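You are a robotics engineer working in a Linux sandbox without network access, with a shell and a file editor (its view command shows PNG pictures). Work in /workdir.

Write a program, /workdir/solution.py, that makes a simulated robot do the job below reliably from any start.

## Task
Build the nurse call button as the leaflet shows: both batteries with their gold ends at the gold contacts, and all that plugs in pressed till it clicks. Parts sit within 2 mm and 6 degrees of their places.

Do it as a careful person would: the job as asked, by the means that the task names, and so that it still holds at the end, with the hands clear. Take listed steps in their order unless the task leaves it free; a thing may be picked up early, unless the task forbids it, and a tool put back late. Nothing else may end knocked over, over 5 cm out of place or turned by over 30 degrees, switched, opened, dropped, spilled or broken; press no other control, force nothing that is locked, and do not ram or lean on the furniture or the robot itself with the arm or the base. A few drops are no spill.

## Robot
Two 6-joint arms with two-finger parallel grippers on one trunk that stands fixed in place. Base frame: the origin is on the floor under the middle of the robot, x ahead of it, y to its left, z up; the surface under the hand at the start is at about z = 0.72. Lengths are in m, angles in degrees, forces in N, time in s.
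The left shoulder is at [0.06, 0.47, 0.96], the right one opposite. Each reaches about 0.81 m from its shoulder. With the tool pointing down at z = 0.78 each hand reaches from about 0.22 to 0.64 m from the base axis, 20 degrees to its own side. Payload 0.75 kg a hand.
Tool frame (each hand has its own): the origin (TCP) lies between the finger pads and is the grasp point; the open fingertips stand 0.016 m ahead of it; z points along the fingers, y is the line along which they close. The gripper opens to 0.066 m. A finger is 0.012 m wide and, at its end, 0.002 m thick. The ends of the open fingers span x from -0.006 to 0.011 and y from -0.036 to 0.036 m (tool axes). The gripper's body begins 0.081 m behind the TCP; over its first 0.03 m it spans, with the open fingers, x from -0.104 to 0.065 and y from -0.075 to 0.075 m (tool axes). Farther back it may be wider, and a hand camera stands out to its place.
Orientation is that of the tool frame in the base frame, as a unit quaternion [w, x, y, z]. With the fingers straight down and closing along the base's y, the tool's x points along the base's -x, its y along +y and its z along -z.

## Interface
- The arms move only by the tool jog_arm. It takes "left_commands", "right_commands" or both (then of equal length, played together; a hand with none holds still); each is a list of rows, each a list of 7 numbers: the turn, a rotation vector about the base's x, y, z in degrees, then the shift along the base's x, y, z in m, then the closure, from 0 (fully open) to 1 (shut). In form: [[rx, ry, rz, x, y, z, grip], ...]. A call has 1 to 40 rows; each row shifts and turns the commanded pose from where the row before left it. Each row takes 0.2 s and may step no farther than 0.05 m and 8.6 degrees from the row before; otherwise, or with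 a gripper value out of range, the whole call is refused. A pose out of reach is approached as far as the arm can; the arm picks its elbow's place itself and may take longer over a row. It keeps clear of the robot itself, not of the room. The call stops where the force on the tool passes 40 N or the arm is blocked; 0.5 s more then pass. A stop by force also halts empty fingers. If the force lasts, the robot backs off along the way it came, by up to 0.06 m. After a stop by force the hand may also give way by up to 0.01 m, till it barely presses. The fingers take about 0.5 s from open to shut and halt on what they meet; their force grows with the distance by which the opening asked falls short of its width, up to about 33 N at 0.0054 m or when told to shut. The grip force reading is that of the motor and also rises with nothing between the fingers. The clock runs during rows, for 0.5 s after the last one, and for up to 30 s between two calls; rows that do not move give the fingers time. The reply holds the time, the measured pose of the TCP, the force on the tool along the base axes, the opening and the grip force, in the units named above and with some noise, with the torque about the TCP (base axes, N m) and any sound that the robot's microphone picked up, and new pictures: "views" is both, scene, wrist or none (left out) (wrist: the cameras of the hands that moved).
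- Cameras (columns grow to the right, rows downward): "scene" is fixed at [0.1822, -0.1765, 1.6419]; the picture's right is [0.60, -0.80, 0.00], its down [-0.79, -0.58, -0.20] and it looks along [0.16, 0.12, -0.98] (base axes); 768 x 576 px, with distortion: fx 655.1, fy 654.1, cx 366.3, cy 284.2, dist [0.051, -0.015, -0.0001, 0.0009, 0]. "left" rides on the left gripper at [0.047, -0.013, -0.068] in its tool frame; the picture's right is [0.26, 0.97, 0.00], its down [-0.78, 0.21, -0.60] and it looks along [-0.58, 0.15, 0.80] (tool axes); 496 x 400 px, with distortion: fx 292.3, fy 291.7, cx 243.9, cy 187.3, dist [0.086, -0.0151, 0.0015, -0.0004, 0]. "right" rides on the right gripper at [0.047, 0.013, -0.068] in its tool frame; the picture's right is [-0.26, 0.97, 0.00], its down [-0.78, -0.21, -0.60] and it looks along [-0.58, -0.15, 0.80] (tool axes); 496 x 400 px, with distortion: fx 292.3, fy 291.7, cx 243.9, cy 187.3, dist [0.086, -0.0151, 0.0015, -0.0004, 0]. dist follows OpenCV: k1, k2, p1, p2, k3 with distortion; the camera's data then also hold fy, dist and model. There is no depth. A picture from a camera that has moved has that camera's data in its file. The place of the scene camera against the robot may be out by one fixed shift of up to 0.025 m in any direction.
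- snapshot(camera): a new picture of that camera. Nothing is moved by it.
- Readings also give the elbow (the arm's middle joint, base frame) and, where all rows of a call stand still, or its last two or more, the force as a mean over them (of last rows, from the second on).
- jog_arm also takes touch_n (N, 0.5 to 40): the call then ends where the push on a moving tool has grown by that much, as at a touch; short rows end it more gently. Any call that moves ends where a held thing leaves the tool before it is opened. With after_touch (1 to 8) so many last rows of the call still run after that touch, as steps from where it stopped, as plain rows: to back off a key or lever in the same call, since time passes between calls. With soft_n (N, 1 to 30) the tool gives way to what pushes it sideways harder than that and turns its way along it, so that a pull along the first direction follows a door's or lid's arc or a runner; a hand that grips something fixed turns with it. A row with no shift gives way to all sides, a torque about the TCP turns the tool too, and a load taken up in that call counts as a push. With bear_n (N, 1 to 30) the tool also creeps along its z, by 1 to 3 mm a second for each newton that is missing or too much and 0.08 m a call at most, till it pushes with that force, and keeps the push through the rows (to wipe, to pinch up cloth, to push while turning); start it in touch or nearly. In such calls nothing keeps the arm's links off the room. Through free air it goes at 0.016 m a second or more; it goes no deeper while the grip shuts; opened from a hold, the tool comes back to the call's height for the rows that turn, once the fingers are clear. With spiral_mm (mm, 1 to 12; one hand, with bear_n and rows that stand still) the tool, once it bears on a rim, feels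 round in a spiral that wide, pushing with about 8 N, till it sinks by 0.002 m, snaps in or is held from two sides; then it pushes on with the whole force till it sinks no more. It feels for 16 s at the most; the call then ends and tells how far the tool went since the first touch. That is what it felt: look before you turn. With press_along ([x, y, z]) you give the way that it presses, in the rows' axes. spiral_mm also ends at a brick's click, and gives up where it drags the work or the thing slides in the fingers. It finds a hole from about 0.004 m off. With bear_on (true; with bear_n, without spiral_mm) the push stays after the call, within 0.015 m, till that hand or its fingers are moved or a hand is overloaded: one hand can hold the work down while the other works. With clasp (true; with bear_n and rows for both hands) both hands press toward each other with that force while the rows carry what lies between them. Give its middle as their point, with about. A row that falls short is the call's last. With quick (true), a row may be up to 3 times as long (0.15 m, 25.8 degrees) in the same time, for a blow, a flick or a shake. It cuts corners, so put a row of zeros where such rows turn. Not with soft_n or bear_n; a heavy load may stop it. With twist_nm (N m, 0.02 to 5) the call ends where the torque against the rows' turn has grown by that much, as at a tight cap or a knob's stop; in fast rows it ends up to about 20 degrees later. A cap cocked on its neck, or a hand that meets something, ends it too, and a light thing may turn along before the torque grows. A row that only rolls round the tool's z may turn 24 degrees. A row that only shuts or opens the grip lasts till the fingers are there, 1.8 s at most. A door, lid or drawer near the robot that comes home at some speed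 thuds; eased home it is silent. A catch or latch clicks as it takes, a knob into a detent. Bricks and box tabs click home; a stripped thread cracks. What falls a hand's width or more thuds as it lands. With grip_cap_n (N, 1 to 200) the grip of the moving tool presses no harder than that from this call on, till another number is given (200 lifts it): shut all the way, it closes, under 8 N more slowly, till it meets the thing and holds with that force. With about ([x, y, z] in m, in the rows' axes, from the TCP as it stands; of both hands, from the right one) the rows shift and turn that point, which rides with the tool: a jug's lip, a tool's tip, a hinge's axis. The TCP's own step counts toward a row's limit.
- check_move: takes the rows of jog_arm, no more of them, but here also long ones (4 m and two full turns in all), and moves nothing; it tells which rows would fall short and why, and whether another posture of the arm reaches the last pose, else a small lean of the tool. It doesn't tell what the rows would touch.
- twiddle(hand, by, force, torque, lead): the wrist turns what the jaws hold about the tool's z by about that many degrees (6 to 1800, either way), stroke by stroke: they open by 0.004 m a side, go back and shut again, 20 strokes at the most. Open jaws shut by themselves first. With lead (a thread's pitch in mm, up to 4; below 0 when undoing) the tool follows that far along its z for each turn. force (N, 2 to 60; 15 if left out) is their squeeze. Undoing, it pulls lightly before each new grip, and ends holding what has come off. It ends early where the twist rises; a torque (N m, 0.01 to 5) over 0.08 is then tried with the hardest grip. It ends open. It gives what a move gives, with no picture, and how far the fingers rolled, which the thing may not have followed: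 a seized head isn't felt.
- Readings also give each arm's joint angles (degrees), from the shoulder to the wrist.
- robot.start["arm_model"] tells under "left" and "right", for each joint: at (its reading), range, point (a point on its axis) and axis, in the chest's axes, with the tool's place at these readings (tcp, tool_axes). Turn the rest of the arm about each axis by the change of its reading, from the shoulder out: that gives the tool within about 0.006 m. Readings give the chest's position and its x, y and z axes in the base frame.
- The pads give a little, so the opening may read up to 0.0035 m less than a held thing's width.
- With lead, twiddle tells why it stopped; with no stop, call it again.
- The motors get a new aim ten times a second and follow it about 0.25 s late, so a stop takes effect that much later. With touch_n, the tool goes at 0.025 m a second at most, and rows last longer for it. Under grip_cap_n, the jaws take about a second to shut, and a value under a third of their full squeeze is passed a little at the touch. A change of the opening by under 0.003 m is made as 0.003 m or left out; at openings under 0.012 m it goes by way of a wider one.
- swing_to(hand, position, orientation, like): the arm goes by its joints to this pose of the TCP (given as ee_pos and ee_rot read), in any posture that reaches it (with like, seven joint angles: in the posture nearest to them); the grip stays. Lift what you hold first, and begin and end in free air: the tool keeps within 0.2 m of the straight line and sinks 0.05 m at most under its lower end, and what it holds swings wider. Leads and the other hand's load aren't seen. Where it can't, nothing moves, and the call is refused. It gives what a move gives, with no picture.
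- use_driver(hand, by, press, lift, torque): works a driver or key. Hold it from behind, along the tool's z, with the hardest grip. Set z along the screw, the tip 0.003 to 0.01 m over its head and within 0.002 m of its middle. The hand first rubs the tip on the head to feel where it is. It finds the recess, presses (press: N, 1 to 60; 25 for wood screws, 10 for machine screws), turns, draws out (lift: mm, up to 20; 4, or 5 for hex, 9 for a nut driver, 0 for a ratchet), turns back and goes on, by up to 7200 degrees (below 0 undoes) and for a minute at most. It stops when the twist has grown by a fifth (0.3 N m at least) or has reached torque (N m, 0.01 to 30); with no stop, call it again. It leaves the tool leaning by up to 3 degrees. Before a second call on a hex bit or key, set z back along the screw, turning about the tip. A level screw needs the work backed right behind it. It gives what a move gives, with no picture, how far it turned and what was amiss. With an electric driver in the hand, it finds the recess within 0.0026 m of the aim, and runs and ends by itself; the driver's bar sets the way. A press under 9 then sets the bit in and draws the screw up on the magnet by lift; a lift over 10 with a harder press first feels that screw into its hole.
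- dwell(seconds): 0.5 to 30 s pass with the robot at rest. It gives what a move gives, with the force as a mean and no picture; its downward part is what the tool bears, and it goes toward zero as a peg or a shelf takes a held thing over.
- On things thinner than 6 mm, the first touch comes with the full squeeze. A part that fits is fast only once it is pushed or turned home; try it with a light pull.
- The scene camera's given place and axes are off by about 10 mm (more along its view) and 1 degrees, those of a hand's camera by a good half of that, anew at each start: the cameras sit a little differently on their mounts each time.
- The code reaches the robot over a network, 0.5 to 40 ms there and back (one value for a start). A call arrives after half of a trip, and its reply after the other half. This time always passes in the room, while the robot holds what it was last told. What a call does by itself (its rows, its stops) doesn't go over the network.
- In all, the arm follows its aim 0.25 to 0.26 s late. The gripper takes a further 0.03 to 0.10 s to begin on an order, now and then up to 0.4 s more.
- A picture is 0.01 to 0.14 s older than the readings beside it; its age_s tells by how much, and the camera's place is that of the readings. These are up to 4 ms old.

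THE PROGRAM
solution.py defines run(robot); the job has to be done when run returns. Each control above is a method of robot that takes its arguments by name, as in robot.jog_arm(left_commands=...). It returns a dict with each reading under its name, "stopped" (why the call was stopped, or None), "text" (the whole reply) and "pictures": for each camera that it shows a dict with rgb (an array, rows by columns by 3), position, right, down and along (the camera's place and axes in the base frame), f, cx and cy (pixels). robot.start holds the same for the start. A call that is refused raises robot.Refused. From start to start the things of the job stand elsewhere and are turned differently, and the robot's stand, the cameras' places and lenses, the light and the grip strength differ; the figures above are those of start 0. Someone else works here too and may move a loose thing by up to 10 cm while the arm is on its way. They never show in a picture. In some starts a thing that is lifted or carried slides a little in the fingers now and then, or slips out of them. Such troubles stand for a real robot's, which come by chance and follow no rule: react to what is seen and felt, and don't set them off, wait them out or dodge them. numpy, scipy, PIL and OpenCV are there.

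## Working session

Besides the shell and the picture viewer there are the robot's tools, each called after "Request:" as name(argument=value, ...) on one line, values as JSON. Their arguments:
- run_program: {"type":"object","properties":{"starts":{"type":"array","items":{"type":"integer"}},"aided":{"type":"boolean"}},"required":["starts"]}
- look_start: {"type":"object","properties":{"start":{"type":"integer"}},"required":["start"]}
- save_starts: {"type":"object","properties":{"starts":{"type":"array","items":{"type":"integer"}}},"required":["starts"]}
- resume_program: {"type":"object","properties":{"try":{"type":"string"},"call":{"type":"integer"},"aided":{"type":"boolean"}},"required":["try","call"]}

Start 0 reads:
clock: 0.0
left_ee_pos: [0.348, 0.0578, 0.9833]
left_ee_rot: [-0.005, 0.002, 1.0, 0.009]
left_force: [0.2, -0.4, 0.2]
left_wrist_torque: [0.03, 0.01, 0.03]
left_finger_gap: 0.066
left_gripper_force: 0.1
left_joint angles: [55.0, 31.4, 0.0, 59.0, 0.0, 90.8, 54.8]
left_elbow: [0.1791, 0.3001, 1.185]
right_ee_pos: [0.3761, -0.3108, 1.0461]
right_ee_rot: [-0.009, -0.001, 1.0, -0.005]
right_force: [0.2, 0.9, -0.2]
right_wrist_torque: [-0.02, 0.01, 0.02]
right_finger_gap: 0.066
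right_gripper_force: 0.0
right_joint angles: [26.8, -0.2, 0.0, 92.9, 0.0, 88.5, 26.6]
right_elbow: [0.1122, -0.444, 1.2599]
chest position: [0.0001, -0.0, 0.9598]
chest axes: [[1.0, -0.0004, 0.0], [0.0004, 1.0, 0.0], [0.0, 0.0, 1.0]]
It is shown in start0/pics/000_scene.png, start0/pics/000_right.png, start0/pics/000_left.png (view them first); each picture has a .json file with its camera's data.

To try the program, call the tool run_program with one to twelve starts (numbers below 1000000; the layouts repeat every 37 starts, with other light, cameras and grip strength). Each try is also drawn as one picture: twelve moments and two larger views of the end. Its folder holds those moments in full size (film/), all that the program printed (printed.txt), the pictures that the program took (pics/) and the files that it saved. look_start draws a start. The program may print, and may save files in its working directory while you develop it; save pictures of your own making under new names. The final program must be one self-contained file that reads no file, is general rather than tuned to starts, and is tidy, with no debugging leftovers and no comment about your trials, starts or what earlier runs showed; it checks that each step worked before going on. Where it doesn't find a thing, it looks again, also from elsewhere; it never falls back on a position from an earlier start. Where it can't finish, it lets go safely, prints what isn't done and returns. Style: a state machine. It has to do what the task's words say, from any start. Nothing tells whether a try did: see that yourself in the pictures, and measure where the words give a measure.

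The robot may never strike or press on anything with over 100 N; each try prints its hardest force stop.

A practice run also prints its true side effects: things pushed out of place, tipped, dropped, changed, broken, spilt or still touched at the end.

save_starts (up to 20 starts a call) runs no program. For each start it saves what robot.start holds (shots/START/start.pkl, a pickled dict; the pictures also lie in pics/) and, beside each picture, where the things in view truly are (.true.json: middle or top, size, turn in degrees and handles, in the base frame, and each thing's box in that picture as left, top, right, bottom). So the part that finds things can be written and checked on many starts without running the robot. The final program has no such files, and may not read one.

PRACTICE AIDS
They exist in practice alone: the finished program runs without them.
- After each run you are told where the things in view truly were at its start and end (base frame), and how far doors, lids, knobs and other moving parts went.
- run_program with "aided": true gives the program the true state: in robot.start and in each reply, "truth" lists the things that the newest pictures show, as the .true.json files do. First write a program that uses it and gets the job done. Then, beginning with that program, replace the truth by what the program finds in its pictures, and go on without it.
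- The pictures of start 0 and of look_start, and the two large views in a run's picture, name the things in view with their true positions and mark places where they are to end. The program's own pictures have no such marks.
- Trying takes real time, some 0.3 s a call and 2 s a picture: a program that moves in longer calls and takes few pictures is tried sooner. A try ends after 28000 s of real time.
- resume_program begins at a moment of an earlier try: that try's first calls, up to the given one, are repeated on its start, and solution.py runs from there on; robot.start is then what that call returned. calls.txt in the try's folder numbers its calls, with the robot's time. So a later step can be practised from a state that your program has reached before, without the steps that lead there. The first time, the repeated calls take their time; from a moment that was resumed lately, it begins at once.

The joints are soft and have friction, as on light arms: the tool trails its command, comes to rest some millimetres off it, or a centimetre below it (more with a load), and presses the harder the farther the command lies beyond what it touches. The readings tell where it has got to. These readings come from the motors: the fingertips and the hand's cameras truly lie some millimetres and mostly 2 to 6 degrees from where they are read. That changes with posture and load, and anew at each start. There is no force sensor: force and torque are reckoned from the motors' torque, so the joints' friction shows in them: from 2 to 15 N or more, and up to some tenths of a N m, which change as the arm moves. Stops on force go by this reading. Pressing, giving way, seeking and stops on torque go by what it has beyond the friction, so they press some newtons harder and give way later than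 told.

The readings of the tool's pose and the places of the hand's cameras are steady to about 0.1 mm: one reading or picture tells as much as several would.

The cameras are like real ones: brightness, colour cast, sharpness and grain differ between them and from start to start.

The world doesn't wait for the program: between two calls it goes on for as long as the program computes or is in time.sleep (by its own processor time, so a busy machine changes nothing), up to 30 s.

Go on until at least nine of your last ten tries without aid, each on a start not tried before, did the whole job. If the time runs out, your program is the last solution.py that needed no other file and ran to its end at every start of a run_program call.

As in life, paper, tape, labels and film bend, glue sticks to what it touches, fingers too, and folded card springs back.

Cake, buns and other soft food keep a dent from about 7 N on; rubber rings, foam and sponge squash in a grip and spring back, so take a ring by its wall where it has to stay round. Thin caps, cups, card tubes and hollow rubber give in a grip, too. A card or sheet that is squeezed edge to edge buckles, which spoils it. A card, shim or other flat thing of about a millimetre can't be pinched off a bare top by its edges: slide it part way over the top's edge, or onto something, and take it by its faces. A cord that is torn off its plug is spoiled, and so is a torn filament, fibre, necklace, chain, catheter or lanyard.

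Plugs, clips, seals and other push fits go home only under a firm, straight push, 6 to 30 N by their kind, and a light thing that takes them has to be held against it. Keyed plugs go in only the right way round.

```bash
cd /workdir; ls -laR . | head -50; cat start0/pics/*.json; nproc; free -g; python3 -V
```

```text
.:
total 16
drwxr-xr-x  4 agent agent 4096 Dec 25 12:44 .
drwxr-xr-x 22 root  root  4096 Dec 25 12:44 ..
drwxr-xr-x  2 agent agent 4096 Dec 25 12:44 pics
drwxr-xr-x  3 agent agent 4096 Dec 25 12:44 start0

./pics:
total 8
drwxr-xr-x 2 agent agent 4096 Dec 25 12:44 .
drwxr-xr-x 4 agent agent 4096 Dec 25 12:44 ..

./start0:
total 12
drwxr-xr-x 3 agent agent 4096 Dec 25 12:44 .
drwxr-xr-x 4 agent agent 4096 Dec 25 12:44 ..
drwxr-xr-x 2 agent agent 4096 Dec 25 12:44 pics

./start0/pics:
total 1248
drwxr-xr-x 2 agent agent   4096 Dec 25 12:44 .
drwxr-xr-x 3 agent agent   4096 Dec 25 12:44 ..
-rw-r--r-- 1 agent agent    273 Jan  1  1970 000_left.json
-rw-r--r-- 1 agent agent 305136 Jan  1  1970 000_left.png
-rw-r--r-- 1 agent agent    278 Jan  1  1970 000_right.json
-rw-r--r-- 1 agent agent 284352 Jan  1  1970 000_right.png
-rw-r--r-- 1 agent agent    276 Jan  1  1970 000_scene.json
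-rw-r--r-- 1 agent agent 661293 Jan  1  1970 000_scene.png
{"position": [0.301, 0.0444, 1.0521], "right": [-0.2516, 0.9676, 0.0186], "down": [0.783, 0.1923, 0.5915], "along": [0.5689, 0.1633, -0.806], "f": 292.3, "cx": 243.9, "cy": 187.3, "fy": 291.7, "dist": [0.086, -0.0151, 0.0015, -0.0004, 0], "model": "radial", "age_s": 0.045}{"position": [0.3294, -0.2975, 1.1143], "right": [0.2552, 0.9668, -0.0147], "down": [0.7861, -0.1985, 0.5853], "along": [0.563, -0.1609, -0.8106], "f": 292.3, "cx": 243.9, "cy": 187.3, "fy": 291.7, "dist": [0.086, -0.0151, 0.0015, -0.0004, 0], "model": "radial", "age_s": 0.037}{"position": [0.1822, -0.1765, 1.6419], "right": [0.5962, -0.8028, 0.0], "down": [-0.7862, -0.5839, -0.2023], "along": [0.1624, 0.1206, -0.9793], "f": 655.1, "cx": 366.3, "cy": 284.2, "fy": 654.1, "dist": [0.051, -0.015, -0.0001, 0.0009, 0], "model": "radial", "age_s": 0.017}2
               total        used        free      shared  buff/cache   available
Mem:               3           0           3           0           0           3
Swap:              0           0           0
Python 3.13.15
```

View /workdir/start0/pics/000_scene.png

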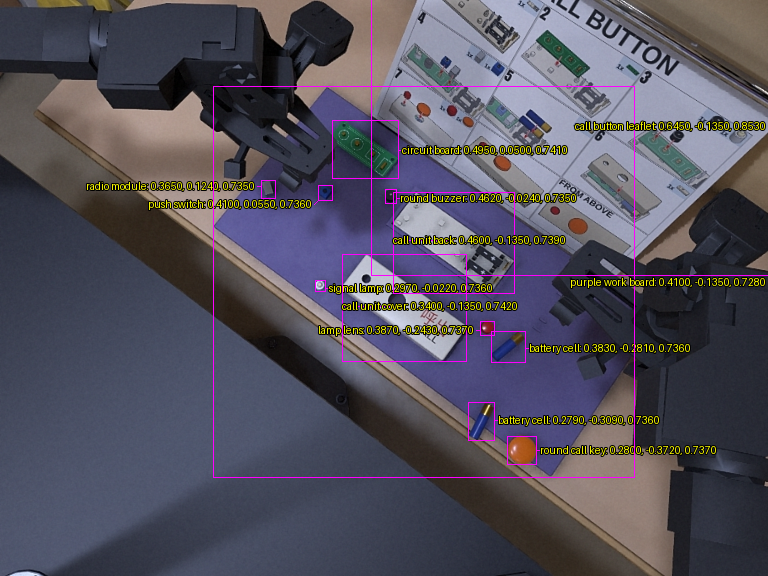

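View /workdir/start0/pics/000_left.png

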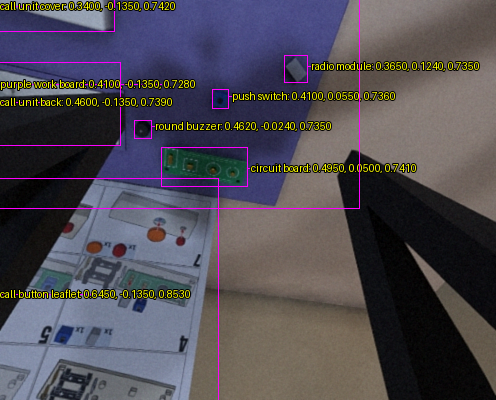

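View /workdir/start0/pics/000_right.png

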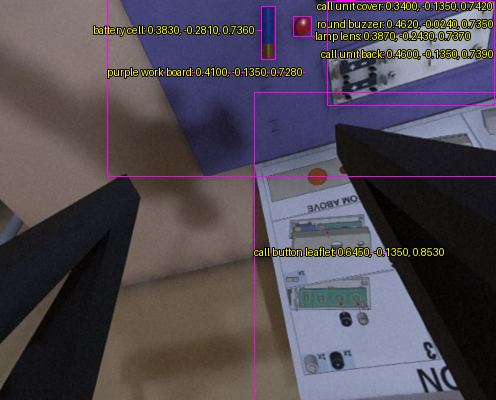

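Request:
save_starts(starts=[0,1,2,3,4,5,6,7,8,9,10,11,12,13,14,15,16,17,18,19])

```text
shots/0: start.pkl, pics/000_scene.true.json, pics/000_right.true.json, pics/000_left.true.json
shots/1: start.pkl, pics/000_scene.true.json, pics/000_right.true.json, pics/000_left.true.json
shots/2: start.pkl, pics/000_scene.true.json, pics/000_right.true.json, pics/000_left.true.json
shots/3: start.pkl, pics/000_scene.true.json, pics/000_right.true.json, pics/000_left.true.json
shots/4: start.pkl, pics/000_scene.true.json, pics/000_right.true.json, pics/000_left.true.json
shots/5: start.pkl, pics/000_scene.true.json, pics/000_right.true.json, pics/000_left.true.json
shots/6: start.pkl, pics/000_scene.true.json, pics/000_right.true.json, pics/000_left.true.json
shots/7: start.pkl, pics/000_scene.true.json, pics/000_right.true.json, pics/000_left.true.json
shots/8: start.pkl, pics/000_scene.true.json, pics/000_right.true.json, pics/000_left.true.json
shots/9: start.pkl, pics/000_scene.true.json, pics/000_right.true.json, pics/000_left.true.json
shots/10: start.pkl, pics/000_scene.true.json, pics/000_right.true.json, pics/000_left.true.json
shots/11: start.pkl, pics/000_scene.true.json, pics/000_right.true.json, pics/000_left.true.json
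shots/12: start.pkl, pics/000_scene.true.json, pics/000_right.true.json, pics/000_left.true.json
shots/13: start.pkl, pics/000_scene.true.json, pics/000_right.true.json, pics/000_left.true.json
shots/14: start.pkl, pics/000_scene.true.json, pics/000_right.true.json, pics/000_left.true.json
shots/15: start.pkl, pics/000_scene.true.json, pics/000_right.true.json, pics/000_left.true.json
shots/16: start.pkl, pics/000_scene.true.json, pics/000_right.true.json, pics/000_left.true.json
shots/17: start.pkl, pics/000_scene.true.json, pics/000_right.true.json, pics/000_left.true.json
shots/18: start.pkl, pics/000_scene.true.json, pics/000_right.true.json, pics/000_left.true.json
shots/19: start.pkl, pics/000_scene.true.json, pics/000_right.true.json, pics/000_left.true.json
```

Request:
save_starts(starts=[20,21,22,23,24,25,26,27,28,29,30,31,32,33,34,35,36])

```text
shots/20: start.pkl, pics/000_scene.true.json, pics/000_right.true.json, pics/000_left.true.json
shots/21: start.pkl, pics/000_scene.true.json, pics/000_right.true.json, pics/000_left.true.json
shots/22: start.pkl, pics/000_scene.true.json, pics/000_right.true.json, pics/000_left.true.json
shots/23: start.pkl, pics/000_scene.true.json, pics/000_right.true.json, pics/000_left.true.json
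shots/24: start.pkl, pics/000_scene.true.json, pics/000_right.true.json, pics/000_left.true.json
shots/25: start.pkl, pics/000_scene.true.json, pics/000_right.true.json, pics/000_left.true.json
shots/26: start.pkl, pics/000_scene.true.json, pics/000_right.true.json, pics/000_left.true.json
shots/27: start.pkl, pics/000_scene.true.json, pics/000_right.true.json, pics/000_left.true.json
shots/28: start.pkl, pics/000_scene.true.json, pics/000_right.true.json, pics/000_left.true.json
shots/29: start.pkl, pics/000_scene.true.json, pics/000_right.true.json, pics/000_left.true.json
shots/30: start.pkl, pics/000_scene.true.json, pics/000_right.true.json, pics/000_left.true.json
shots/31: start.pkl, pics/000_scene.true.json, pics/000_right.true.json, pics/000_left.true.json
shots/32: start.pkl, pics/000_scene.true.json, pics/000_right.true.json, pics/000_left.true.json
shots/33: start.pkl, pics/000_scene.true.json, pics/000_right.true.json, pics/000_left.true.json
shots/34: start.pkl, pics/000_scene.true.json, pics/000_right.true.json, pics/000_left.true.json
shots/35: start.pkl, pics/000_scene.true.json, pics/000_right.true.json, pics/000_left.true.json
shots/36: start.pkl, pics/000_scene.true.json, pics/000_right.true.json, pics/000_left.true.json
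```

```bash
cd /workdir; ls -R shots/0; cat shots/0/pics/000_scene.true.json; echo; python3 -c "
import pickle
d=pickle.load(open('shots/0/start.pkl','rb'))
for k,v in d.items():
    if k=='pictures':
        for c,p in v.items():
            print(c,{a:(b if a!='rgb' else b.shape) for a,b in p.items()})
    else: print(k,':',v)
"; pip list 2>/dev/null
```

```text
shots/0:
pics
start.pkl

shots/0/pics:
000_left.json
000_left.png
000_left.true.json
000_right.json
000_right.png
000_right.true.json
000_scene.json
000_scene.png
000_scene.true.json
{"time_s": 0.0, "things": [{"name": "circuit board", "centre": [0.495, 0.05, 0.741], "size": [0.1, 0.036, 0.008], "yaw": -90.0, "tilt": 0, "foot_top_z": [0.737, 0.745], "box": [332, 120, 398, 178]}, {"name": "signal lamp", "centre": [0.297, -0.022, 0.736], "size": [0.013, 0.013, 0.014], "yaw": 144.0, "tilt": 0, "foot_top_z": [0.729, 0.743], "box": [315, 280, 325, 291]}, {"name": "round buzzer", "centre": [0.462, -0.024, 0.735], "size": [0.016, 0.016, 0.012], "yaw": 19.0, "tilt": 0, "foot_top_z": [0.729, 0.741], "box": [385, 189, 396, 203]}, {"name": "push switch", "centre": [0.41, 0.055, 0.736], "size": [0.014, 0.014, 0.014], "yaw": -90.0, "tilt": 0, "foot_top_z": [0.729, 0.743], "box": [318, 185, 332, 200]}, {"name": "radio module", "centre": [0.365, 0.124, 0.735], "size": [0.012, 0.02, 0.012], "yaw": -36.0, "tilt": 0, "foot_top_z": [0.729, 0.741], "box": [261, 180, 275, 198]}, {"name": "battery cell", "centre": [0.279, -0.309, 0.736], "size": [0.05, 0.014, 0.014], "yaw": 8.0, "tilt": 9, "foot_top_z": [0.728, 0.744], "box": [468, 402, 494, 440]}, {"name": "battery cell", "centre": [0.383, -0.281, 0.736], "size": [0.05, 0.014, 0.014], "yaw": -14.0, "tilt": 9, "foot_top_z": [0.728, 0.744], "box": [491, 331, 525, 362]}, {"name": "call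 unit cover", "centre": [0.34, -0.135, 0.742], "size": [0.17, 0.058, 0.027], "yaw": -90.0, "tilt": 0, "foot_top_z": [0.729, 0.756], "box": [342, 254, 466, 361]}, {"name": "round call key", "centre": [0.28, -0.372, 0.737], "size": [0.036, 0.036, 0.017], "yaw": -53.0, "tilt": 0, "foot_top_z": [0.729, 0.746], "box": [507, 436, 536, 464]}, {"name": "lamp lens", "centre": [0.387, -0.243, 0.737], "size": [0.018, 0.018, 0.017], "yaw": 172.0, "tilt": 0, "foot_top_z": [0.729, 0.746], "box": [480, 321, 494, 335]}, {"name": "purple work board", "centre": [0.41, -0.135, 0.728], "size": [0.58, 0.27, 0.017], "yaw": -90.0, "tilt": 0, "foot_top_z": [0.72, 0.737], "box": [213, 86, 634, 477]}, {"name": "call unit back", "centre": [0.46, -0.135, 0.739], "size": [0.17, 0.058, 0.02], "yaw": -90.0, "tilt": 0, "foot_top_z": [0.729, 0.749], "box": [393, 192, 514, 293]}, {"name": "call button leaflet", "centre": [0.645, -0.135, 0.853], "size": [0.42, 0.193, 0.265], "yaw": -90.0, "tilt": 0, "foot_top_z": [0.72, 0.985], "box": [371, -20, 773, 275]}]}
stopped : None
text : clock: 0.0
left_ee_pos: [0.348, 0.0578, 0.9833]
left_ee_rot: [-0.005, 0.002, 1.0, 0.009]
left_force: [0.2, -0.4, 0.2]
left_wrist_torque: [0.03, 0.01, 0.03]
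left_finger_gap: 0.066
left_gripper_force: 0.1
left_joint angles: [55.0, 31.4, 0.0, 59.0, 0.0, 90.8, 54.8]
left_elbow: [0.1791, 0.3001, 1.185]
right_ee_pos: [0.3761, -0.3108, 1.0461]
right_ee_rot: [-0.009, -0.001, 1.0, -0.005]
right_force: [0.2, 0.9, -0.2]
right_wrist_torque: [-0.02, 0.01, 0.02]
right_finger_gap: 0.066
right_gripper_force: 0.0
right_joint angles: [26.8, -0.2, 0.0, 92.9, 0.0, 88.5, 26.6]
right_elbow: [0.1122, -0.444, 1.2599]
chest position: [0.0001, -0.0, 0.9598]
chest axes: [[1.0, -0.0004, 0.0], [0.0004, 1.0, 0.0], [0.0, 0.0, 1.0]]
clock : 0.0
left_ee_pos : [0.348, 0.0578, 0.9833]
left_ee_rot : [-0.005, 0.002, 1.0, 0.009]
left_force : [0.2, -0.4, 0.2]
left_wrist_torque : [0.03, 0.01, 0.03]
left_finger_gap : 0.066
left_gripper_force : 0.1
left_joint angles : [55.0, 31.4, 0.0, 59.0, 0.0, 90.8, 54.8]
left_elbow : [0.1791, 0.3001, 1.185]
right_ee_pos : [0.3761, -0.3108, 1.0461]
right_ee_rot : [-0.009, -0.001, 1.0, -0.005]
right_force : [0.2, 0.9, -0.2]
right_wrist_torque : [-0.02, 0.01, 0.02]
right_finger_gap : 0.066
right_gripper_force : 0.0
right_joint angles : [26.8, -0.2, 0.0, 92.9, 0.0, 88.5, 26.6]
right_elbow : [0.1122, -0.444, 1.2599]
chest position : [0.0001, -0.0, 0.9598]
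chest axes : [[1.0, -0.0004, 0.0], [0.0004, 1.0, 0.0], [0.0, 0.0, 1.0]]
scene {'position': array([ 0.1822, -0.1765,  1.6419]), 'right': array([ 0.5962, -0.8028,  0.    ]), 'down': array([-0.7862, -0.5839, -0.2023]), 'along': array([ 0.1624,  0.1206, -0.9793]), 'f': 655.1, 'cx': 366.3, 'cy': 284.2, 'fy': 654.1, 'dist': array([ 0.051 , -0.015 , -0.0001,  0.0009,  0.    ]), 'model': 'radial', 'age_s': 0.017, 'rgb': (576, 768, 3)}
right {'position': array([ 0.3294, -0.2975,  1.1143]), 'right': array([ 0.2552,  0.9668, -0.0147]), 'down': array([ 0.7861, -0.1985,  0.5853]), 'along': array([ 0.563 , -0.1609, -0.8106]), 'f': 292.3, 'cx': 243.9, 'cy': 187.3, 'fy': 291.7, 'dist': array([ 0.086 , -0.0151,  0.0015, -0.0004,  0.    ]), 'model': 'radial', 'age_s': 0.037, 'rgb': (400, 496, 3)}
left {'position': array([0.301 , 0.0444, 1.0521]), 'right': array([-0.2516,  0.9676,  0.0186]), 'down': array([0.783 , 0.1923, 0.5915]), 'along': array([ 0.5689,  0.1633, -0.806 ]), 'f': 292.3, 'cx': 243.9, 'cy': 187.3, 'fy': 291.7, 'dist': array([ 0.086 , -0.0151,  0.0015, -0.0004,  0.    ]), 'model': 'radial', 'age_s': 0.045, 'rgb': (400, 496, 3)}
arm_model : {'left': {'at': [55.05, 31.36, 0.0, 59.03, -0.01, 90.81, 54.82], 'range': [[-175.0, 175.0], [-104.0, 70.0], [0.0, 0.0], [2.0, 178.0], [-175.0, 175.0], [-105.0, 126.0], [-175.0, 175.0]], 'point': [[0.06, 0.47, -0.048], [0.06, 0.47, 0.0], [0.06, 0.47, 0.0], [0.1786, 0.3004, 0.2252], [0.2932, 0.1364, 0.2238], [0.3505, 0.0545, 0.2231], [0.3492, 0.0563, 0.1184]], 'axis': [[0.0, 0.0, -1.0], [0.8196, 0.5729, 0.0], [0.0, 0.0, 0.0], [0.8196, 0.5729, 0.0], [-0.5729, 0.8196, 0.0069], [0.8196, 0.5729, 0.0001], [0.0119, -0.0173, 0.9998]], 'slides': [False, False, False, False, False, False, False], 'tcp': [0.3481, 0.0579, 0.0234], 'tool_axes': [[-0.9999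, 0.003, 0.0112], [0.0032, 0.9998, 0.0173], [-0.0111, 0.0173, -0.9998]]}, 'right': {'at': [26.79, -0.18, 0.0, 92.92, -0.02, 88.48, 26.61], 'range': [[-175.0, 175.0], [-104.0, 70.0], [0.0, 0.0], [2.0, 178.0], [-175.0, 175.0], [-105.0, 126.0], [-175.0, 175.0]], 'point': [[0.06, -0.47, -0.0481], [0.06, -0.47, 0.0], [0.06, -0.47, 0.0], [0.1123, -0.4436, 0.3002], [0.2907, -0.3536, 0.2906], [0.3798, -0.3085, 0.2858], [0.3779, -0.3096, 0.1811]], 'axis': [[0.0, 0.0, 1.0], [-0.4506, 0.8927, 0.0], [0.0, 0.0, 0.0], [-0.4506, 0.8927, 0.0], [0.8917, 0.4501, -0.0478], [-0.4507, 0.8927, -0.0003], [-0.0189, -0.0098, -0.9998]], 'slides': [False, False, False, False, False, False, False], 'tcp': [0.3762, -0.3105, 0.0861], 'tool_axes': [[-0.9998, -0.0022, 0.0181], [-0.0024, 0.9999, -0.0098], [-0.0181, -0.0098, -0.9998]]}}
```

```bash
cd /workdir; python3 -c "
import json
for s in range(37):
    t=json.load(open(f'shots/{s}/pics/000_scene.true.json'))['things']
    print(s,' | '.join('%s %.3f %.3f %.3f y%d'%(''.join(w[:3] for w in x['name'].split()[-2:]),*x['centre'],x['yaw']) for x in t))
"; python3 -c "import numpy, scipy, cv2, PIL; print(numpy.__version__, scipy.__version__, cv2.__version__, PIL.__version__)"; python3 -c "import torch" ; python3 -c "import sklearn"; python3 -c "import matplotlib"; which gcc g++ cc; python3 -c "import numba"; python3 -c "import mujoco"
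```

```text
0 cirboa 0.495 0.050 0.741 y-90 | siglam 0.297 -0.022 0.736 y144 | roubuz 0.462 -0.024 0.735 y19 | pusswi 0.410 0.055 0.736 y-90 | radmod 0.365 0.124 0.735 y-36 | batcel 0.279 -0.309 0.736 y8 | batcel 0.383 -0.281 0.736 y-14 | unicov 0.340 -0.135 0.742 y-90 | calkey 0.280 -0.372 0.737 y-53 | lamlen 0.387 -0.243 0.737 y172 | worboa 0.410 -0.135 0.728 y-90 | unibac 0.460 -0.135 0.739 y-90 | butlea 0.645 -0.135 0.853 y-90
1 cirboa 0.545 0.050 0.741 y-90 | siglam 0.454 0.066 0.736 y-160 | roubuz 0.449 -0.115 0.735 y-100 | pusswi 0.418 0.032 0.736 y164 | radmod 0.318 -0.110 0.731 y90 | batcel 0.491 -0.331 0.736 y62 | batcel 0.341 -0.381 0.736 y-133 | unicov 0.390 -0.135 0.742 y-90 | calkey 0.418 -0.295 0.737 y139 | lamlen 0.332 -0.181 0.737 y65 | worboa 0.460 -0.135 0.728 y-90 | unibac 0.510 -0.135 0.739 y-90
2 cirboa 0.545 0.150 0.741 y-90 | siglam 0.352 0.215 0.736 y149 | roubuz 0.441 0.040 0.735 y10 | pusswi 0.444 0.099 0.736 y-35 | radmod 0.440 0.188 0.735 y104 | batcel 0.464 -0.258 0.736 y27 | batcel 0.544 -0.262 0.736 y-134 | unicov 0.390 -0.035 0.742 y-90 | calkey 0.332 -0.302 0.737 y-100 | lamlen 0.332 0.005 0.737 y168 | worboa 0.460 -0.035 0.728 y-90 | unibac 0.510 -0.035 0.739 y-90 | butlea 0.697 -0.066 0.853 y-90
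3 cirboa 0.545 0.150 0.741 y-90 | siglam 0.561 0.008 0.736 y-53 | roubuz 0.442 0.076 0.735 y48 | pusswi 0.456 -0.060 0.736 y11 | radmod 0.352 0.249 0.735 y-158 | batcel 0.531 -0.282 0.736 y-151 | batcel 0.331 -0.222 0.736 y132 | unicov 0.390 -0.035 0.742 y-90 | calkey 0.324 -0.337 0.733 y-108 | lamlen 0.454 -0.100 0.737 y-102 | worboa 0.460 -0.035 0.728 y-90 | unibac 0.510 -0.035 0.739 y-90 | butlea 0.695 -0.035 0.853 y-90
4 cirboa 0.495 0.200 0.741 y-90 | siglam 0.373 0.269 0.736 y82 | roubuz 0.364 0.168 0.735 y-177 | pusswi 0.424 0.124 0.736 y-95 | radmod 0.277 0.226 0.735 y-119 | batcel 0.358 -0.173 0.736 y-7 | batcel 0.515 -0.238 0.736 y-42 | unicov 0.320 0.029 0.742 y94 | calkey 0.285 -0.147 0.737 y-105 | lamlen 0.340 -0.109 0.737 y4 | worboa 0.410 0.015 0.728 y-90 | unibac 0.460 0.015 0.739 y-90 | butlea 0.645 0.015 0.853 y-90
5 cirboa 0.385 0.244 0.741 y-45 | siglam 0.226 0.107 0.736 y164 | roubuz 0.430 0.068 0.735 y36 | pusswi 0.298 0.136 0.736 y148 | radmod 0.327 0.104 0.735 y5 | batcel 0.613 0.051 0.736 y147 | batcel 0.537 -0.216 0.736 y-91 | unicov 0.407 0.004 0.742 y-45 | calkey 0.534 -0.064 0.737 y-102 | lamlen 0.639 -0.083 0.737 y118 | butlea 0.616 0.228 0.853 y-45 | unibac 0.491 0.088 0.739 y-45 | worboa 0.456 0.053 0.728 y-45
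6 cirboa 0.545 0.200 0.741 y-90 | siglam 0.341 0.203 0.736 y-75 | roubuz 0.449 0.020 0.735 y-3 | pusswi 0.413 0.159 0.736 y-119 | radmod 0.433 0.252 0.735 y76 | batcel 0.521 -0.136 0.736 y-80 | batcel 0.311 -0.037 0.727 y93 | unicov 0.390 0.015 0.742 y-90 | calkey 0.461 -0.113 0.737 y-16 | lamlen 0.333 -0.290 0.729 y179 | worboa 0.460 0.015 0.728 y-90 | unibac 0.510 0.015 0.739 y-90 | butlea 0.695 0.015 0.853 y-90
7 cirboa 0.595 0.200 0.741 y-90 | siglam 0.388 0.337 0.726 y-130 | roubuz 0.492 0.127 0.735 y-124 | pusswi 0.505 0.169 0.736 y130 | radmod 0.361 0.253 0.726 y12 | batcel 0.532 -0.120 0.736 y-138 | batcel 0.385 -0.215 0.736 y15 | unicov 0.440 0.015 0.742 y-90 | calkey 0.566 -0.223 0.737 y75 | lamlen 0.377 0.044 0.737 y95 | worboa 0.510 0.015 0.728 y-90 | unibac 0.560 0.015 0.739 y-90 | butlea 0.745 0.015 0.853 y-90
8 cirboa 0.545 0.200 0.741 y-90 | siglam 0.346 0.261 0.736 y170 | roubuz 0.423 0.123 0.735 y85 | pusswi 0.493 0.135 0.736 y-107 | radmod 0.591 0.256 0.735 y-176 | batcel 0.396 -0.239 0.736 y77 | batcel 0.507 -0.131 0.736 y96 | unicov 0.362 0.081 0.742 y-85 | calkey 0.360 -0.114 0.737 y-132 | lamlen 0.336 -0.065 0.737 y-84 | worboa 0.460 0.015 0.728 y-90 | unibac 0.510 0.015 0.739 y-90 | butlea 0.701 -0.005 0.853 y-90
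9 cirboa 0.545 0.100 0.741 y-90 | siglam 0.562 -0.064 0.736 y-131 | roubuz 0.477 0.036 0.735 y-166 | pusswi 0.409 0.079 0.736 y-74 | radmod 0.374 0.101 0.735 y-7 | batcel 0.558 -0.312 0.736 y166 | batcel 0.360 -0.200 0.736 y9 | unicov 0.365 -0.044 0.742 y100 | calkey 0.352 -0.271 0.737 y87 | lamlen 0.345 -0.333 0.737 y168 | worboa 0.460 -0.085 0.728 y-90 | unibac 0.510 -0.085 0.739 y-90 | butlea 0.695 -0.085 0.853 y-90
10 cirboa 0.495 0.100 0.741 y-90 | siglam 0.306 0.164 0.736 y-109 | roubuz 0.404 -0.130 0.735 y-53 | pusswi 0.378 0.080 0.736 y-15 | radmod 0.290 0.110 0.735 y-166 | batcel 0.412 -0.301 0.736 y-83 | batcel 0.276 -0.361 0.736 y167 | unicov 0.306 -0.109 0.742 y104 | calkey 0.466 -0.232 0.737 y-44 | lamlen 0.514 -0.308 0.737 y49 | worboa 0.410 -0.085 0.728 y-90 | unibac 0.460 -0.085 0.739 y-90 | butlea 0.652 -0.112 0.853 y-90
11 cirboa 0.545 0.150 0.741 y-90 | siglam 0.316 0.045 0.726 y-93 | roubuz 0.445 -0.026 0.735 y92 | pusswi 0.468 0.125 0.736 y116 | radmod 0.487 0.222 0.735 y-113 | batcel 0.516 -0.170 0.736 y150 | batcel 0.559 -0.262 0.736 y2 | unicov 0.390 -0.035 0.742 y-90 | calkey 0.451 -0.185 0.737 y21 | lamlen 0.325 -0.371 0.729 y177 | worboa 0.460 -0.035 0.728 y-90 | unibac 0.510 -0.035 0.739 y-90 | butlea 0.695 -0.035 0.853 y-90
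12 cirboa 0.495 0.150 0.741 y-90 | siglam 0.553 0.212 0.726 y82 | roubuz 0.358 0.033 0.735 y93 | pusswi 0.438 0.109 0.736 y-88 | radmod 0.524 -0.048 0.735 y-40 | batcel 0.285 -0.239 0.736 y-76 | batcel 0.287 -0.082 0.736 y156 | unicov 0.364 -0.268 0.742 y-99 | calkey 0.289 -0.176 0.737 y-85 | lamlen 0.280 0.034 0.737 y32 | worboa 0.410 -0.035 0.728 y-90 | unibac 0.460 -0.035 0.739 y-90 | butlea 0.645 -0.035 0.853 y-90
13 cirboa 0.445 0.200 0.741 y-90 | siglam 0.282 0.145 0.736 y-162 | roubuz 0.305 0.177 0.735 y97 | pusswi 0.345 0.111 0.736 y25 | radmod 0.239 0.130 0.735 y-170 | batcel 0.279 -0.169 0.736 y41 | batcel 0.339 -0.121 0.736 y-77 | unicov 0.290 0.015 0.742 y-90 | calkey 0.361 -0.185 0.737 y-23 | lamlen 0.356 -0.235 0.737 y-112 | unibac 0.410 0.015 0.739 y-90 | worboa 0.360 0.015 0.728 y-90 | butlea 0.595 0.015 0.853 y-90
14 cirboa 0.545 0.050 0.741 y-90 | siglam 0.574 -0.121 0.736 y-10 | roubuz 0.465 0.030 0.735 y-94 | pusswi 0.455 -0.073 0.736 y146 | radmod 0.371 -0.250 0.735 y149 | batcel 0.558 -0.330 0.736 y-146 | batcel 0.337 -0.154 0.736 y103 | unicov 0.389 0.017 0.742 y-90 | calkey 0.399 -0.170 0.737 y109 | lamlen 0.343 -0.366 0.737 y-172 | worboa 0.460 -0.135 0.728 y-90 | unibac 0.510 -0.135 0.739 y-90 | butlea 0.695 -0.135 0.853 y-90
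15 cirboa 0.545 0.250 0.741 y-90 | siglam 0.316 0.315 0.727 y-130 | roubuz 0.441 0.211 0.735 y-23 | pusswi 0.503 0.232 0.736 y39 | radmod 0.374 0.143 0.735 y10 | batcel 0.549 -0.066 0.736 y44 | batcel 0.475 -0.154 0.736 y92 | unicov 0.408 -0.080 0.742 y82 | calkey 0.334 -0.215 0.737 y121 | lamlen 0.305 0.155 0.730 y-69 | worboa 0.460 0.065 0.728 y-90 | unibac 0.510 0.065 0.739 y-90 | butlea 0.695 0.065 0.853 y-90
16 cirboa 0.495 0.100 0.741 y-90 | siglam 0.288 0.096 0.736 y-96 | roubuz 0.365 0.084 0.735 y108 | pusswi 0.410 0.105 0.736 y-90 | radmod 0.299 0.055 0.735 y114 | batcel 0.476 -0.312 0.736 y35 | batcel 0.425 -0.292 0.736 y-90 | unicov 0.324 -0.072 0.742 y-65 | calkey 0.286 -0.294 0.737 y-37 | lamlen 0.488 -0.196 0.737 y66 | unibac 0.460 -0.085 0.739 y-90 | worboa 0.410 -0.085 0.728 y-90 | butlea 0.645 -0.085 0.853 y-90
17 cirboa 0.495 0.100 0.741 y-90 | siglam 0.307 0.036 0.736 y-147 | roubuz 0.392 0.086 0.735 y-5 | pusswi 0.405 -0.048 0.736 y53 | radmod 0.478 0.190 0.735 y-144 | batcel 0.510 -0.280 0.736 y-57 | batcel 0.333 -0.335 0.736 y-107 | unicov 0.340 -0.085 0.742 y-90 | calkey 0.359 -0.220 0.737 y16 | lamlen 0.303 -0.196 0.737 y-118 | worboa 0.410 -0.085 0.728 y-90 | unibac 0.460 -0.085 0.739 y-90 | butlea 0.649 -0.094 0.853 y-90
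18 cirboa 0.495 0.200 0.741 y-90 | siglam 0.344 0.148 0.736 y-144 | roubuz 0.409 -0.030 0.735 y176 | pusswi 0.450 0.202 0.736 y-111 | radmod 0.543 0.256 0.735 y0 | batcel 0.516 0.058 0.736 y-103 | batcel 0.521 -0.038 0.736 y-84 | unicov 0.340 0.015 0.742 y-90 | calkey 0.284 -0.263 0.737 y-41 | lamlen 0.260 -0.119 0.729 y-90 | worboa 0.410 0.015 0.728 y-90 | unibac 0.460 0.015 0.739 y-90 | butlea 0.645 0.015 0.853 y-90
19 cirboa 0.545 0.200 0.741 y-90 | siglam 0.557 0.126 0.736 y-89 | roubuz 0.428 0.046 0.735 y83 | pusswi 0.503 0.193 0.736 y25 | radmod 0.476 0.245 0.735 y-56 | batcel 0.420 -0.096 0.736 y54 | batcel 0.482 -0.167 0.736 y-177 | unicov 0.349 0.017 0.742 y-86 | calkey 0.531 -0.213 0.737 y53 | lamlen 0.409 -0.185 0.737 y-123 | worboa 0.460 0.015 0.728 y-90 | unibac 0.510 0.015 0.739 y-90 | butlea 0.696 0.006 0.853 y-90
20 cirboa 0.495 0.050 0.741 y-90 | siglam 0.267 0.135 0.727 y-176 | roubuz 0.382 -0.005 0.735 y141 | pusswi 0.362 0.051 0.736 y95 | radmod 0.361 0.124 0.735 y-10 | batcel 0.468 -0.279 0.736 y-75 | batcel 0.442 -0.356 0.736 y180 | unicov 0.340 -0.135 0.742 y-90 | calkey 0.264 0.011 0.733 y137 | lamlen 0.283 -0.357 0.737 y149 | unibac 0.460 -0.135 0.739 y-90 | worboa 0.410 -0.135 0.728 y-90 | butlea 0.652 -0.129 0.853 y-90
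21 cirboa 0.545 0.200 0.741 y-90 | siglam 0.562 0.281 0.736 y-4 | roubuz 0.465 0.150 0.735 y-90 | pusswi 0.427 -0.019 0.736 y-20 | radmod 0.431 0.286 0.735 y-176 | batcel 0.341 -0.073 0.736 y-151 | batcel 0.334 -0.145 0.736 y136 | unicov 0.382 0.103 0.742 y69 | calkey 0.524 -0.223 0.737 y144 | lamlen 0.349 -0.023 0.737 y159 | worboa 0.460 0.015 0.728 y-90 | unibac 0.510 0.015 0.739 y-90 | butlea 0.698 0.013 0.853 y-90
22 cirboa 0.545 0.200 0.741 y-90 | siglam 0.393 0.149 0.736 y-42 | roubuz 0.497 0.154 0.735 y47 | pusswi 0.443 0.142 0.736 y-173 | radmod 0.330 0.226 0.735 y-150 | batcel 0.554 -0.192 0.736 y-5 | batcel 0.450 -0.218 0.736 y-54 | unicov 0.419 0.257 0.742 y-92 | calkey 0.419 -0.115 0.737 y89 | lamlen 0.347 -0.226 0.737 y73 | worboa 0.460 0.015 0.728 y-90 | unibac 0.510 0.015 0.739 y-90 | butlea 0.695 0.026 0.853 y-90
23 cirboa 0.495 0.200 0.741 y-90 | siglam 0.453 0.220 0.736 y167 | roubuz 0.394 0.037 0.735 y-148 | pusswi 0.396 -0.004 0.736 y-78 | radmod 0.336 0.279 0.735 y-5 | batcel 0.454 -0.191 0.736 y126 | batcel 0.279 -0.051 0.736 y127 | unicov 0.292 0.086 0.742 y-92 | calkey 0.396 -0.193 0.737 y84 | lamlen 0.360 -0.102 0.737 y3 | unibac 0.460 0.015 0.739 y-90 | worboa 0.410 0.015 0.728 y-90 | butlea 0.647 0.016 0.853 y-90
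24 cirboa 0.445 0.100 0.741 y-90 | siglam 0.373 0.184 0.736 y100 | roubuz 0.340 -0.009 0.735 y93 | pusswi 0.401 0.074 0.736 y-137 | radmod 0.239 0.144 0.735 y-175 | batcel 0.350 -0.196 0.736 y-114 | batcel 0.433 -0.339 0.736 y-17 | unicov 0.290 -0.085 0.742 y-90 | calkey 0.252 -0.325 0.737 y-144 | lamlen 0.360 -0.267 0.737 y-176 | worboa 0.360 -0.085 0.728 y-90 | unibac 0.410 -0.085 0.739 y-90 | butlea 0.595 -0.085 0.853 y-90
25 cirboa 0.385 0.173 0.741 y-45 | siglam 0.288 0.056 0.736 y139 | roubuz 0.338 0.044 0.735 y126 | pusswi 0.411 0.015 0.736 y81 | radmod 0.293 -0.060 0.726 y-89 | batcel 0.681 -0.135 0.736 y168 | batcel 0.545 -0.124 0.736 y-94 | unicov 0.407 -0.067 0.742 y-45 | calkey 0.443 -0.211 0.733 y3 | lamlen 0.565 -0.296 0.737 y-146 | worboa 0.456 -0.018 0.728 y-45 | unibac 0.491 0.018 0.739 y-45 | butlea 0.628 0.146 0.853 y-45
26 cirboa 0.545 0.200 0.741 y-90 | siglam 0.351 0.313 0.727 y134 | roubuz 0.455 0.047 0.735 y83 | pusswi 0.421 0.165 0.736 y83 | radmod 0.343 0.133 0.735 y121 | batcel 0.537 -0.130 0.737 y116 | batcel 0.526 -0.217 0.736 y14 | unicov 0.387 -0.083 0.742 y75 | calkey 0.315 -0.219 0.733 y-51 | lamlen 0.609 -0.220 0.729 y-88 | worboa 0.460 0.015 0.728 y-90 | unibac 0.510 0.015 0.739 y-90 | butlea 0.698 0.030 0.853 y-89
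27 cirboa 0.595 0.250 0.741 y-90 | siglam 0.387 0.395 0.727 y-163 | roubuz 0.461 0.252 0.735 y25 | pusswi 0.510 0.255 0.736 y-90 | radmod 0.500 0.322 0.735 y159 | batcel 0.520 -0.123 0.736 y44 | batcel 0.383 -0.105 0.736 y-31 | unicov 0.429 0.114 0.742 y64 | calkey 0.600 -0.163 0.737 y90 | lamlen 0.482 -0.030 0.737 y170 | worboa 0.510 0.065 0.728 y-90 | unibac 0.560 0.065 0.739 y-90
28 cirboa 0.545 0.150 0.741 y-90 | siglam 0.390 0.071 0.736 y-29 | roubuz 0.431 0.137 0.735 y9 | pusswi 0.474 0.115 0.736 y64 | radmod 0.356 0.114 0.735 y151 | batcel 0.560 -0.284 0.736 y-25 | batcel 0.488 -0.240 0.736 y119 | unicov 0.390 -0.035 0.742 y-90 | calkey 0.373 -0.169 0.737 y-132 | lamlen 0.408 -0.226 0.737 y-110 | worboa 0.460 -0.035 0.728 y-90 | unibac 0.510 -0.035 0.739 y-90 | butlea 0.699 -0.024 0.853 y-90
29 cirboa 0.545 0.200 0.741 y-90 | siglam 0.354 0.280 0.736 y123 | roubuz 0.491 0.138 0.735 y-57 | pusswi 0.490 0.195 0.736 y-87 | radmod 0.312 0.028 0.726 y66 | batcel 0.373 -0.218 0.736 y163 | batcel 0.523 -0.234 0.736 y-149 | unicov 0.388 0.062 0.742 y-96 | calkey 0.350 -0.154 0.737 y-177 | lamlen 0.441 -0.206 0.737 y-54 | worboa 0.460 0.015 0.728 y-90 | unibac 0.510 0.015 0.739 y-90 | butlea 0.695 0.015 0.853 y-90
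30 cirboa 0.545 0.100 0.741 y-90 | siglam 0.347 0.185 0.736 y-79 | roubuz 0.453 0.003 0.735 y147 | pusswi 0.501 0.100 0.736 y-94 | radmod 0.366 0.030 0.735 y-16 | batcel 0.360 -0.200 0.736 y-8 | batcel 0.355 -0.327 0.736 y-64 | unicov 0.390 -0.085 0.742 y-90 | calkey 0.484 -0.330 0.737 y-145 | lamlen 0.303 -0.115 0.729 y88 | worboa 0.460 -0.085 0.728 y-90 | unibac 0.510 -0.085 0.739 y-90 | butlea 0.699 -0.103 0.853 y-91
31 cirboa 0.395 0.150 0.741 y-90 | siglam 0.222 0.211 0.736 y91 | roubuz 0.304 -0.017 0.735 y33 | pusswi 0.338 0.107 0.736 y140 | radmod 0.285 0.229 0.735 y-118 | batcel 0.198 -0.187 0.736 y-9 | batcel 0.348 -0.238 0.736 y-31 | unicov 0.240 -0.035 0.742 y-90 | calkey 0.284 -0.189 0.737 y67 | lamlen 0.291 -0.272 0.737 y35 | unibac 0.360 -0.035 0.739 y-90 | worboa 0.310 -0.035 0.728 y-90 | butlea 0.545 -0.035 0.853 y-90
32 cirboa 0.595 0.150 0.741 y-90 | siglam 0.572 0.075 0.736 y155 | roubuz 0.504 0.126 0.735 y98 | pusswi 0.510 0.155 0.736 y-90 | radmod 0.355 0.136 0.726 y1 | batcel 0.560 -0.212 0.736 y48 | batcel 0.502 -0.237 0.736 y139 | unicov 0.427 -0.020 0.742 y-60 | calkey 0.365 -0.305 0.733 y-108 | lamlen 0.399 -0.144 0.737 y-146 | worboa 0.510 -0.035 0.728 y-90 | unibac 0.560 -0.035 0.739 y-90
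33 cirboa 0.495 0.050 0.741 y-90 | siglam 0.478 -0.023 0.736 y-140 | roubuz 0.402 -0.061 0.735 y54 | pusswi 0.431 0.007 0.736 y-13 | radmod 0.267 0.039 0.726 y-52 | batcel 0.456 -0.322 0.736 y-1 | batcel 0.418 -0.378 0.736 y-161 | unicov 0.340 -0.135 0.742 y-90 | calkey 0.264 -0.092 0.733 y-79 | lamlen 0.435 -0.273 0.737 y154 | unibac 0.460 -0.135 0.739 y-90 | worboa 0.410 -0.135 0.728 y-90 | butlea 0.645 -0.135 0.853 y-90
34 cirboa 0.595 0.100 0.741 y-90 | siglam 0.516 0.112 0.736 y-3 | roubuz 0.459 -0.087 0.735 y8 | pusswi 0.498 -0.122 0.736 y-174 | radmod 0.417 0.177 0.735 y-157 | batcel 0.473 -0.313 0.736 y-33 | batcel 0.544 -0.218 0.736 y86 | unicov 0.440 0.026 0.742 y107 | calkey 0.387 -0.149 0.737 y149 | lamlen 0.360 -0.126 0.729 y-89 | worboa 0.510 -0.085 0.728 y-90 | unibac 0.560 -0.085 0.739 y-90
35 cirboa 0.545 0.200 0.741 y-90 | siglam 0.567 0.022 0.736 y-65 | roubuz 0.458 0.088 0.735 y-159 | pusswi 0.446 0.152 0.736 y-68 | radmod 0.462 0.215 0.735 y176 | batcel 0.546 -0.191 0.736 y111 | batcel 0.331 -0.179 0.736 y-117 | unicov 0.371 -0.002 0.742 y103 | calkey 0.549 -0.109 0.737 y28 | lamlen 0.486 -0.201 0.737 y145 | worboa 0.460 0.015 0.728 y-90 | unibac 0.510 0.015 0.739 y-90 | butlea 0.695 0.015 0.853 y-90
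36 cirboa 0.495 0.200 0.741 y-90 | siglam 0.352 0.173 0.736 y100 | roubuz 0.405 0.070 0.735 y55 | pusswi 0.397 0.111 0.736 y-124 | radmod 0.428 0.244 0.735 y-137 | batcel 0.440 -0.204 0.736 y-159 | batcel 0.340 -0.133 0.736 y-119 | unicov 0.312 0.049 0.742 y-108 | calkey 0.265 -0.256 0.733 y-122 | lamlen 0.344 -0.181 0.737 y83 | unibac 0.460 0.015 0.739 y-90 | worboa 0.410 0.015 0.728 y-90 | butlea 0.645 0.015 0.853 y-90
2.3.5 1.16.1 4.12.0 12.3.0Traceback (most recent call last):
  File "<string>", line 1, in <module>
    import torch
ModuleNotFoundError: No module named 'torch'
Traceback (most recent call last):
  File "<string>", line 1, in <module>
    import sklearn
ModuleNotFoundError: No module named 'sklearn'
Traceback (most recent call last):
  File "<string>", line 1, in <module>
    import matplotlib
ModuleNotFoundError: No module named 'matplotlib'
which: no gcc in (/usr/local/sbin:/usr/local/bin:/usr/sbin:/usr/bin:/sbin:/bin)
which: no g++ in (/usr/local/sbin:/usr/local/bin:/usr/sbin:/usr/bin:/sbin:/bin)
which: no cc in (/usr/local/sbin:/usr/local/bin:/usr/sbin:/usr/bin:/sbin:/bin)
Traceback (most recent call last):
  File "<string>", line 1, in <module>
    import numba
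ModuleNotFoundError: No module named 'numba'
```

```bash
cd /workdir; mkdir -p v; python3 -c "
import cv2,numpy as np
ims=[cv2.imread(f'shots/{s}/pics/000_scene.png') for s in range(6)]
cv2.imwrite('v/a.png',np.vstack([np.hstack(ims[0:2]),np.hstack(ims[2:4]),np.hstack(ims[4:6])]))
"
```

```text
(no output)
```

View /workdir/v/a.png

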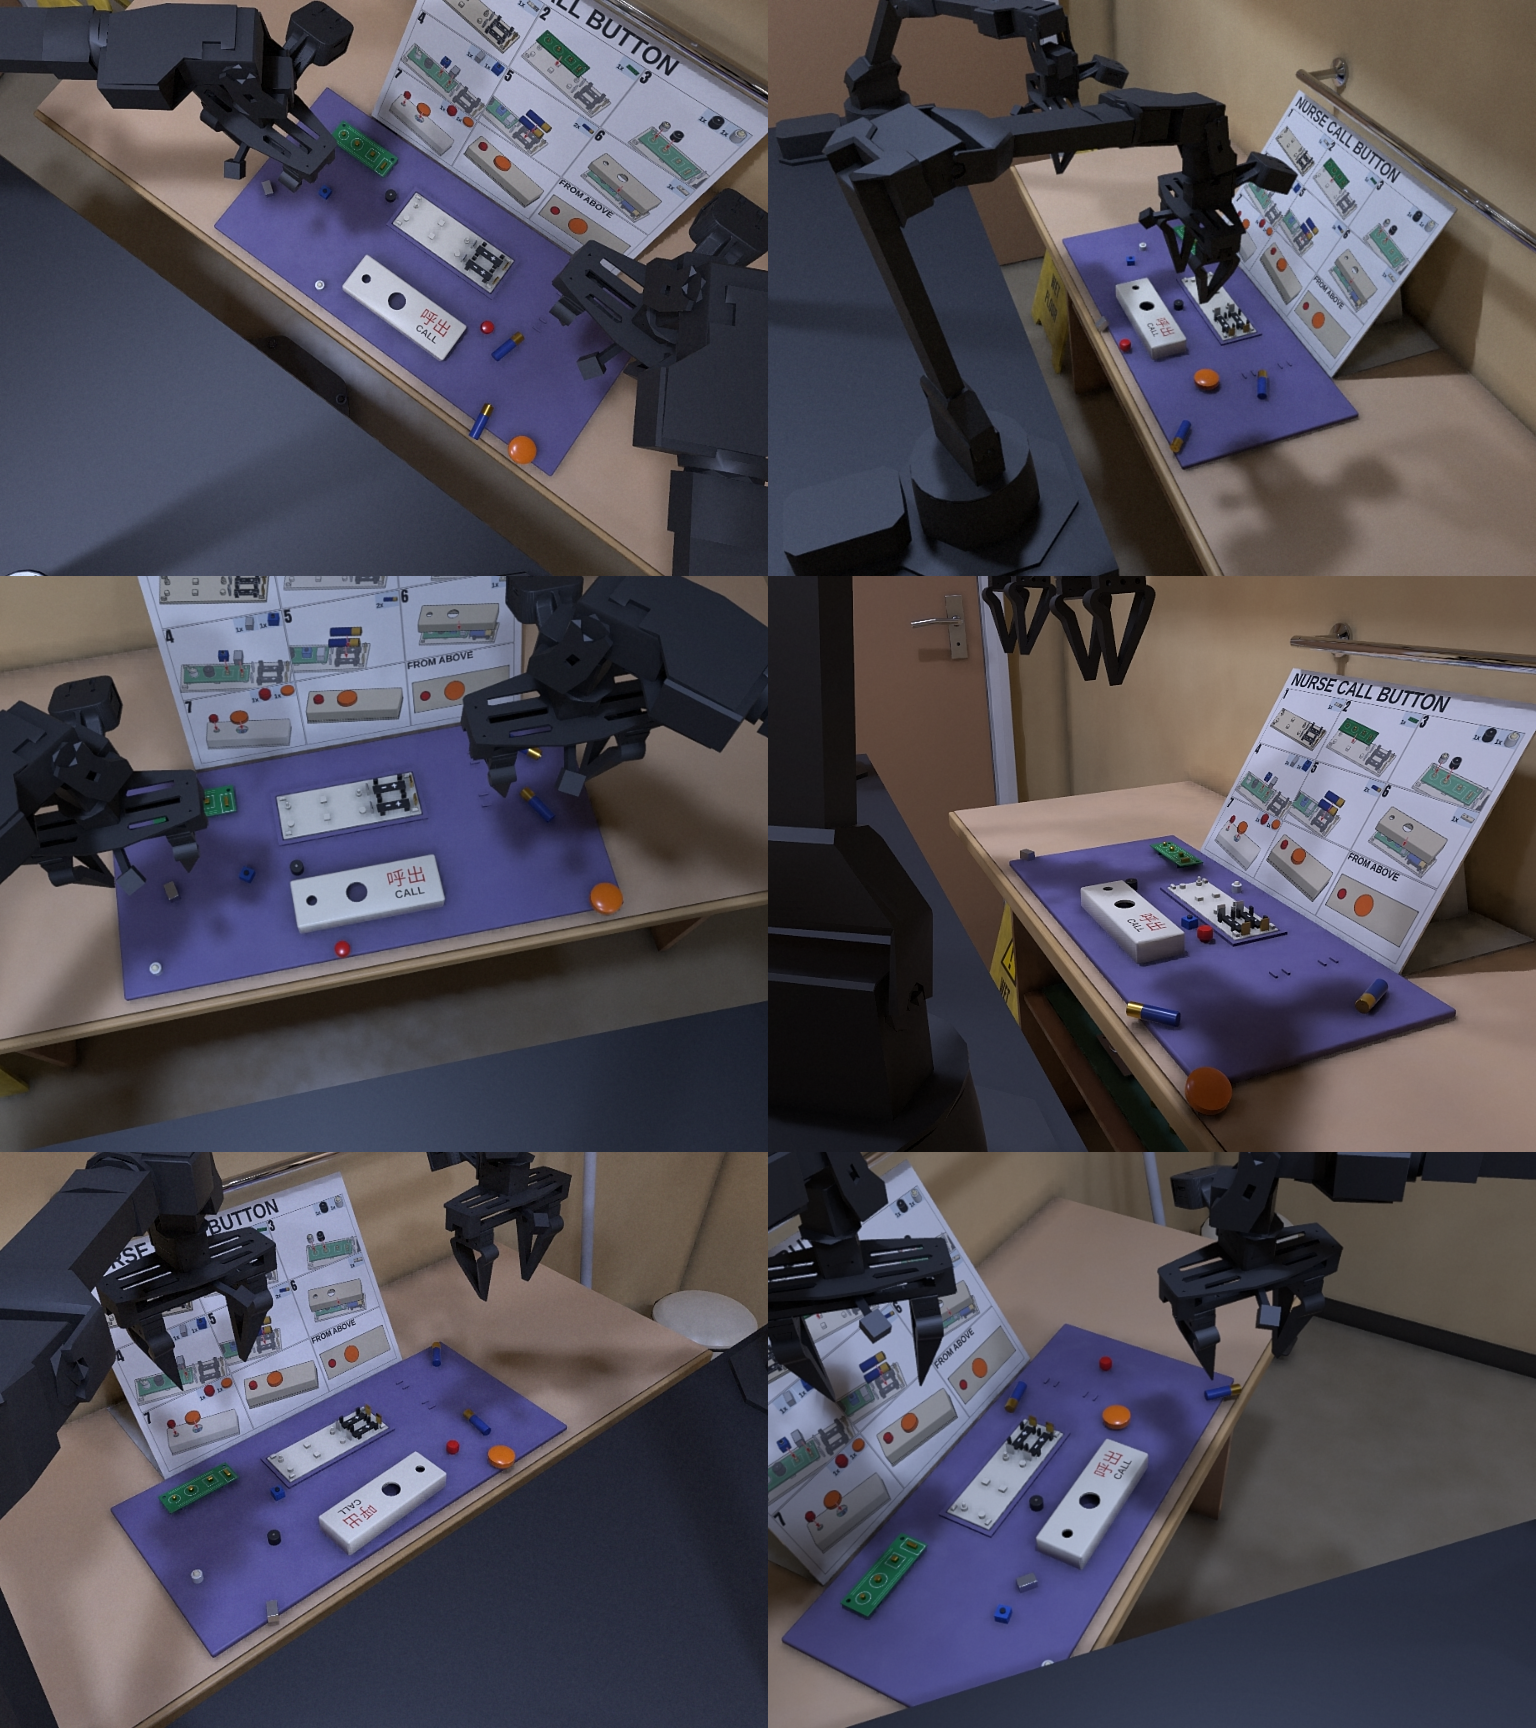

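```bash
cd /workdir; python3 -c "
import cv2,numpy as np
ims=[cv2.resize(cv2.imread(f'shots/{s}/pics/000_scene.png'),(384,288),interpolation=cv2.INTER_AREA) for s in range(6,36)]
cv2.imwrite('v/a.png',np.vstack([np.hstack(ims[i:i+5]) for i in range(0,30,5)]))
"
```

```text
(no output)
```

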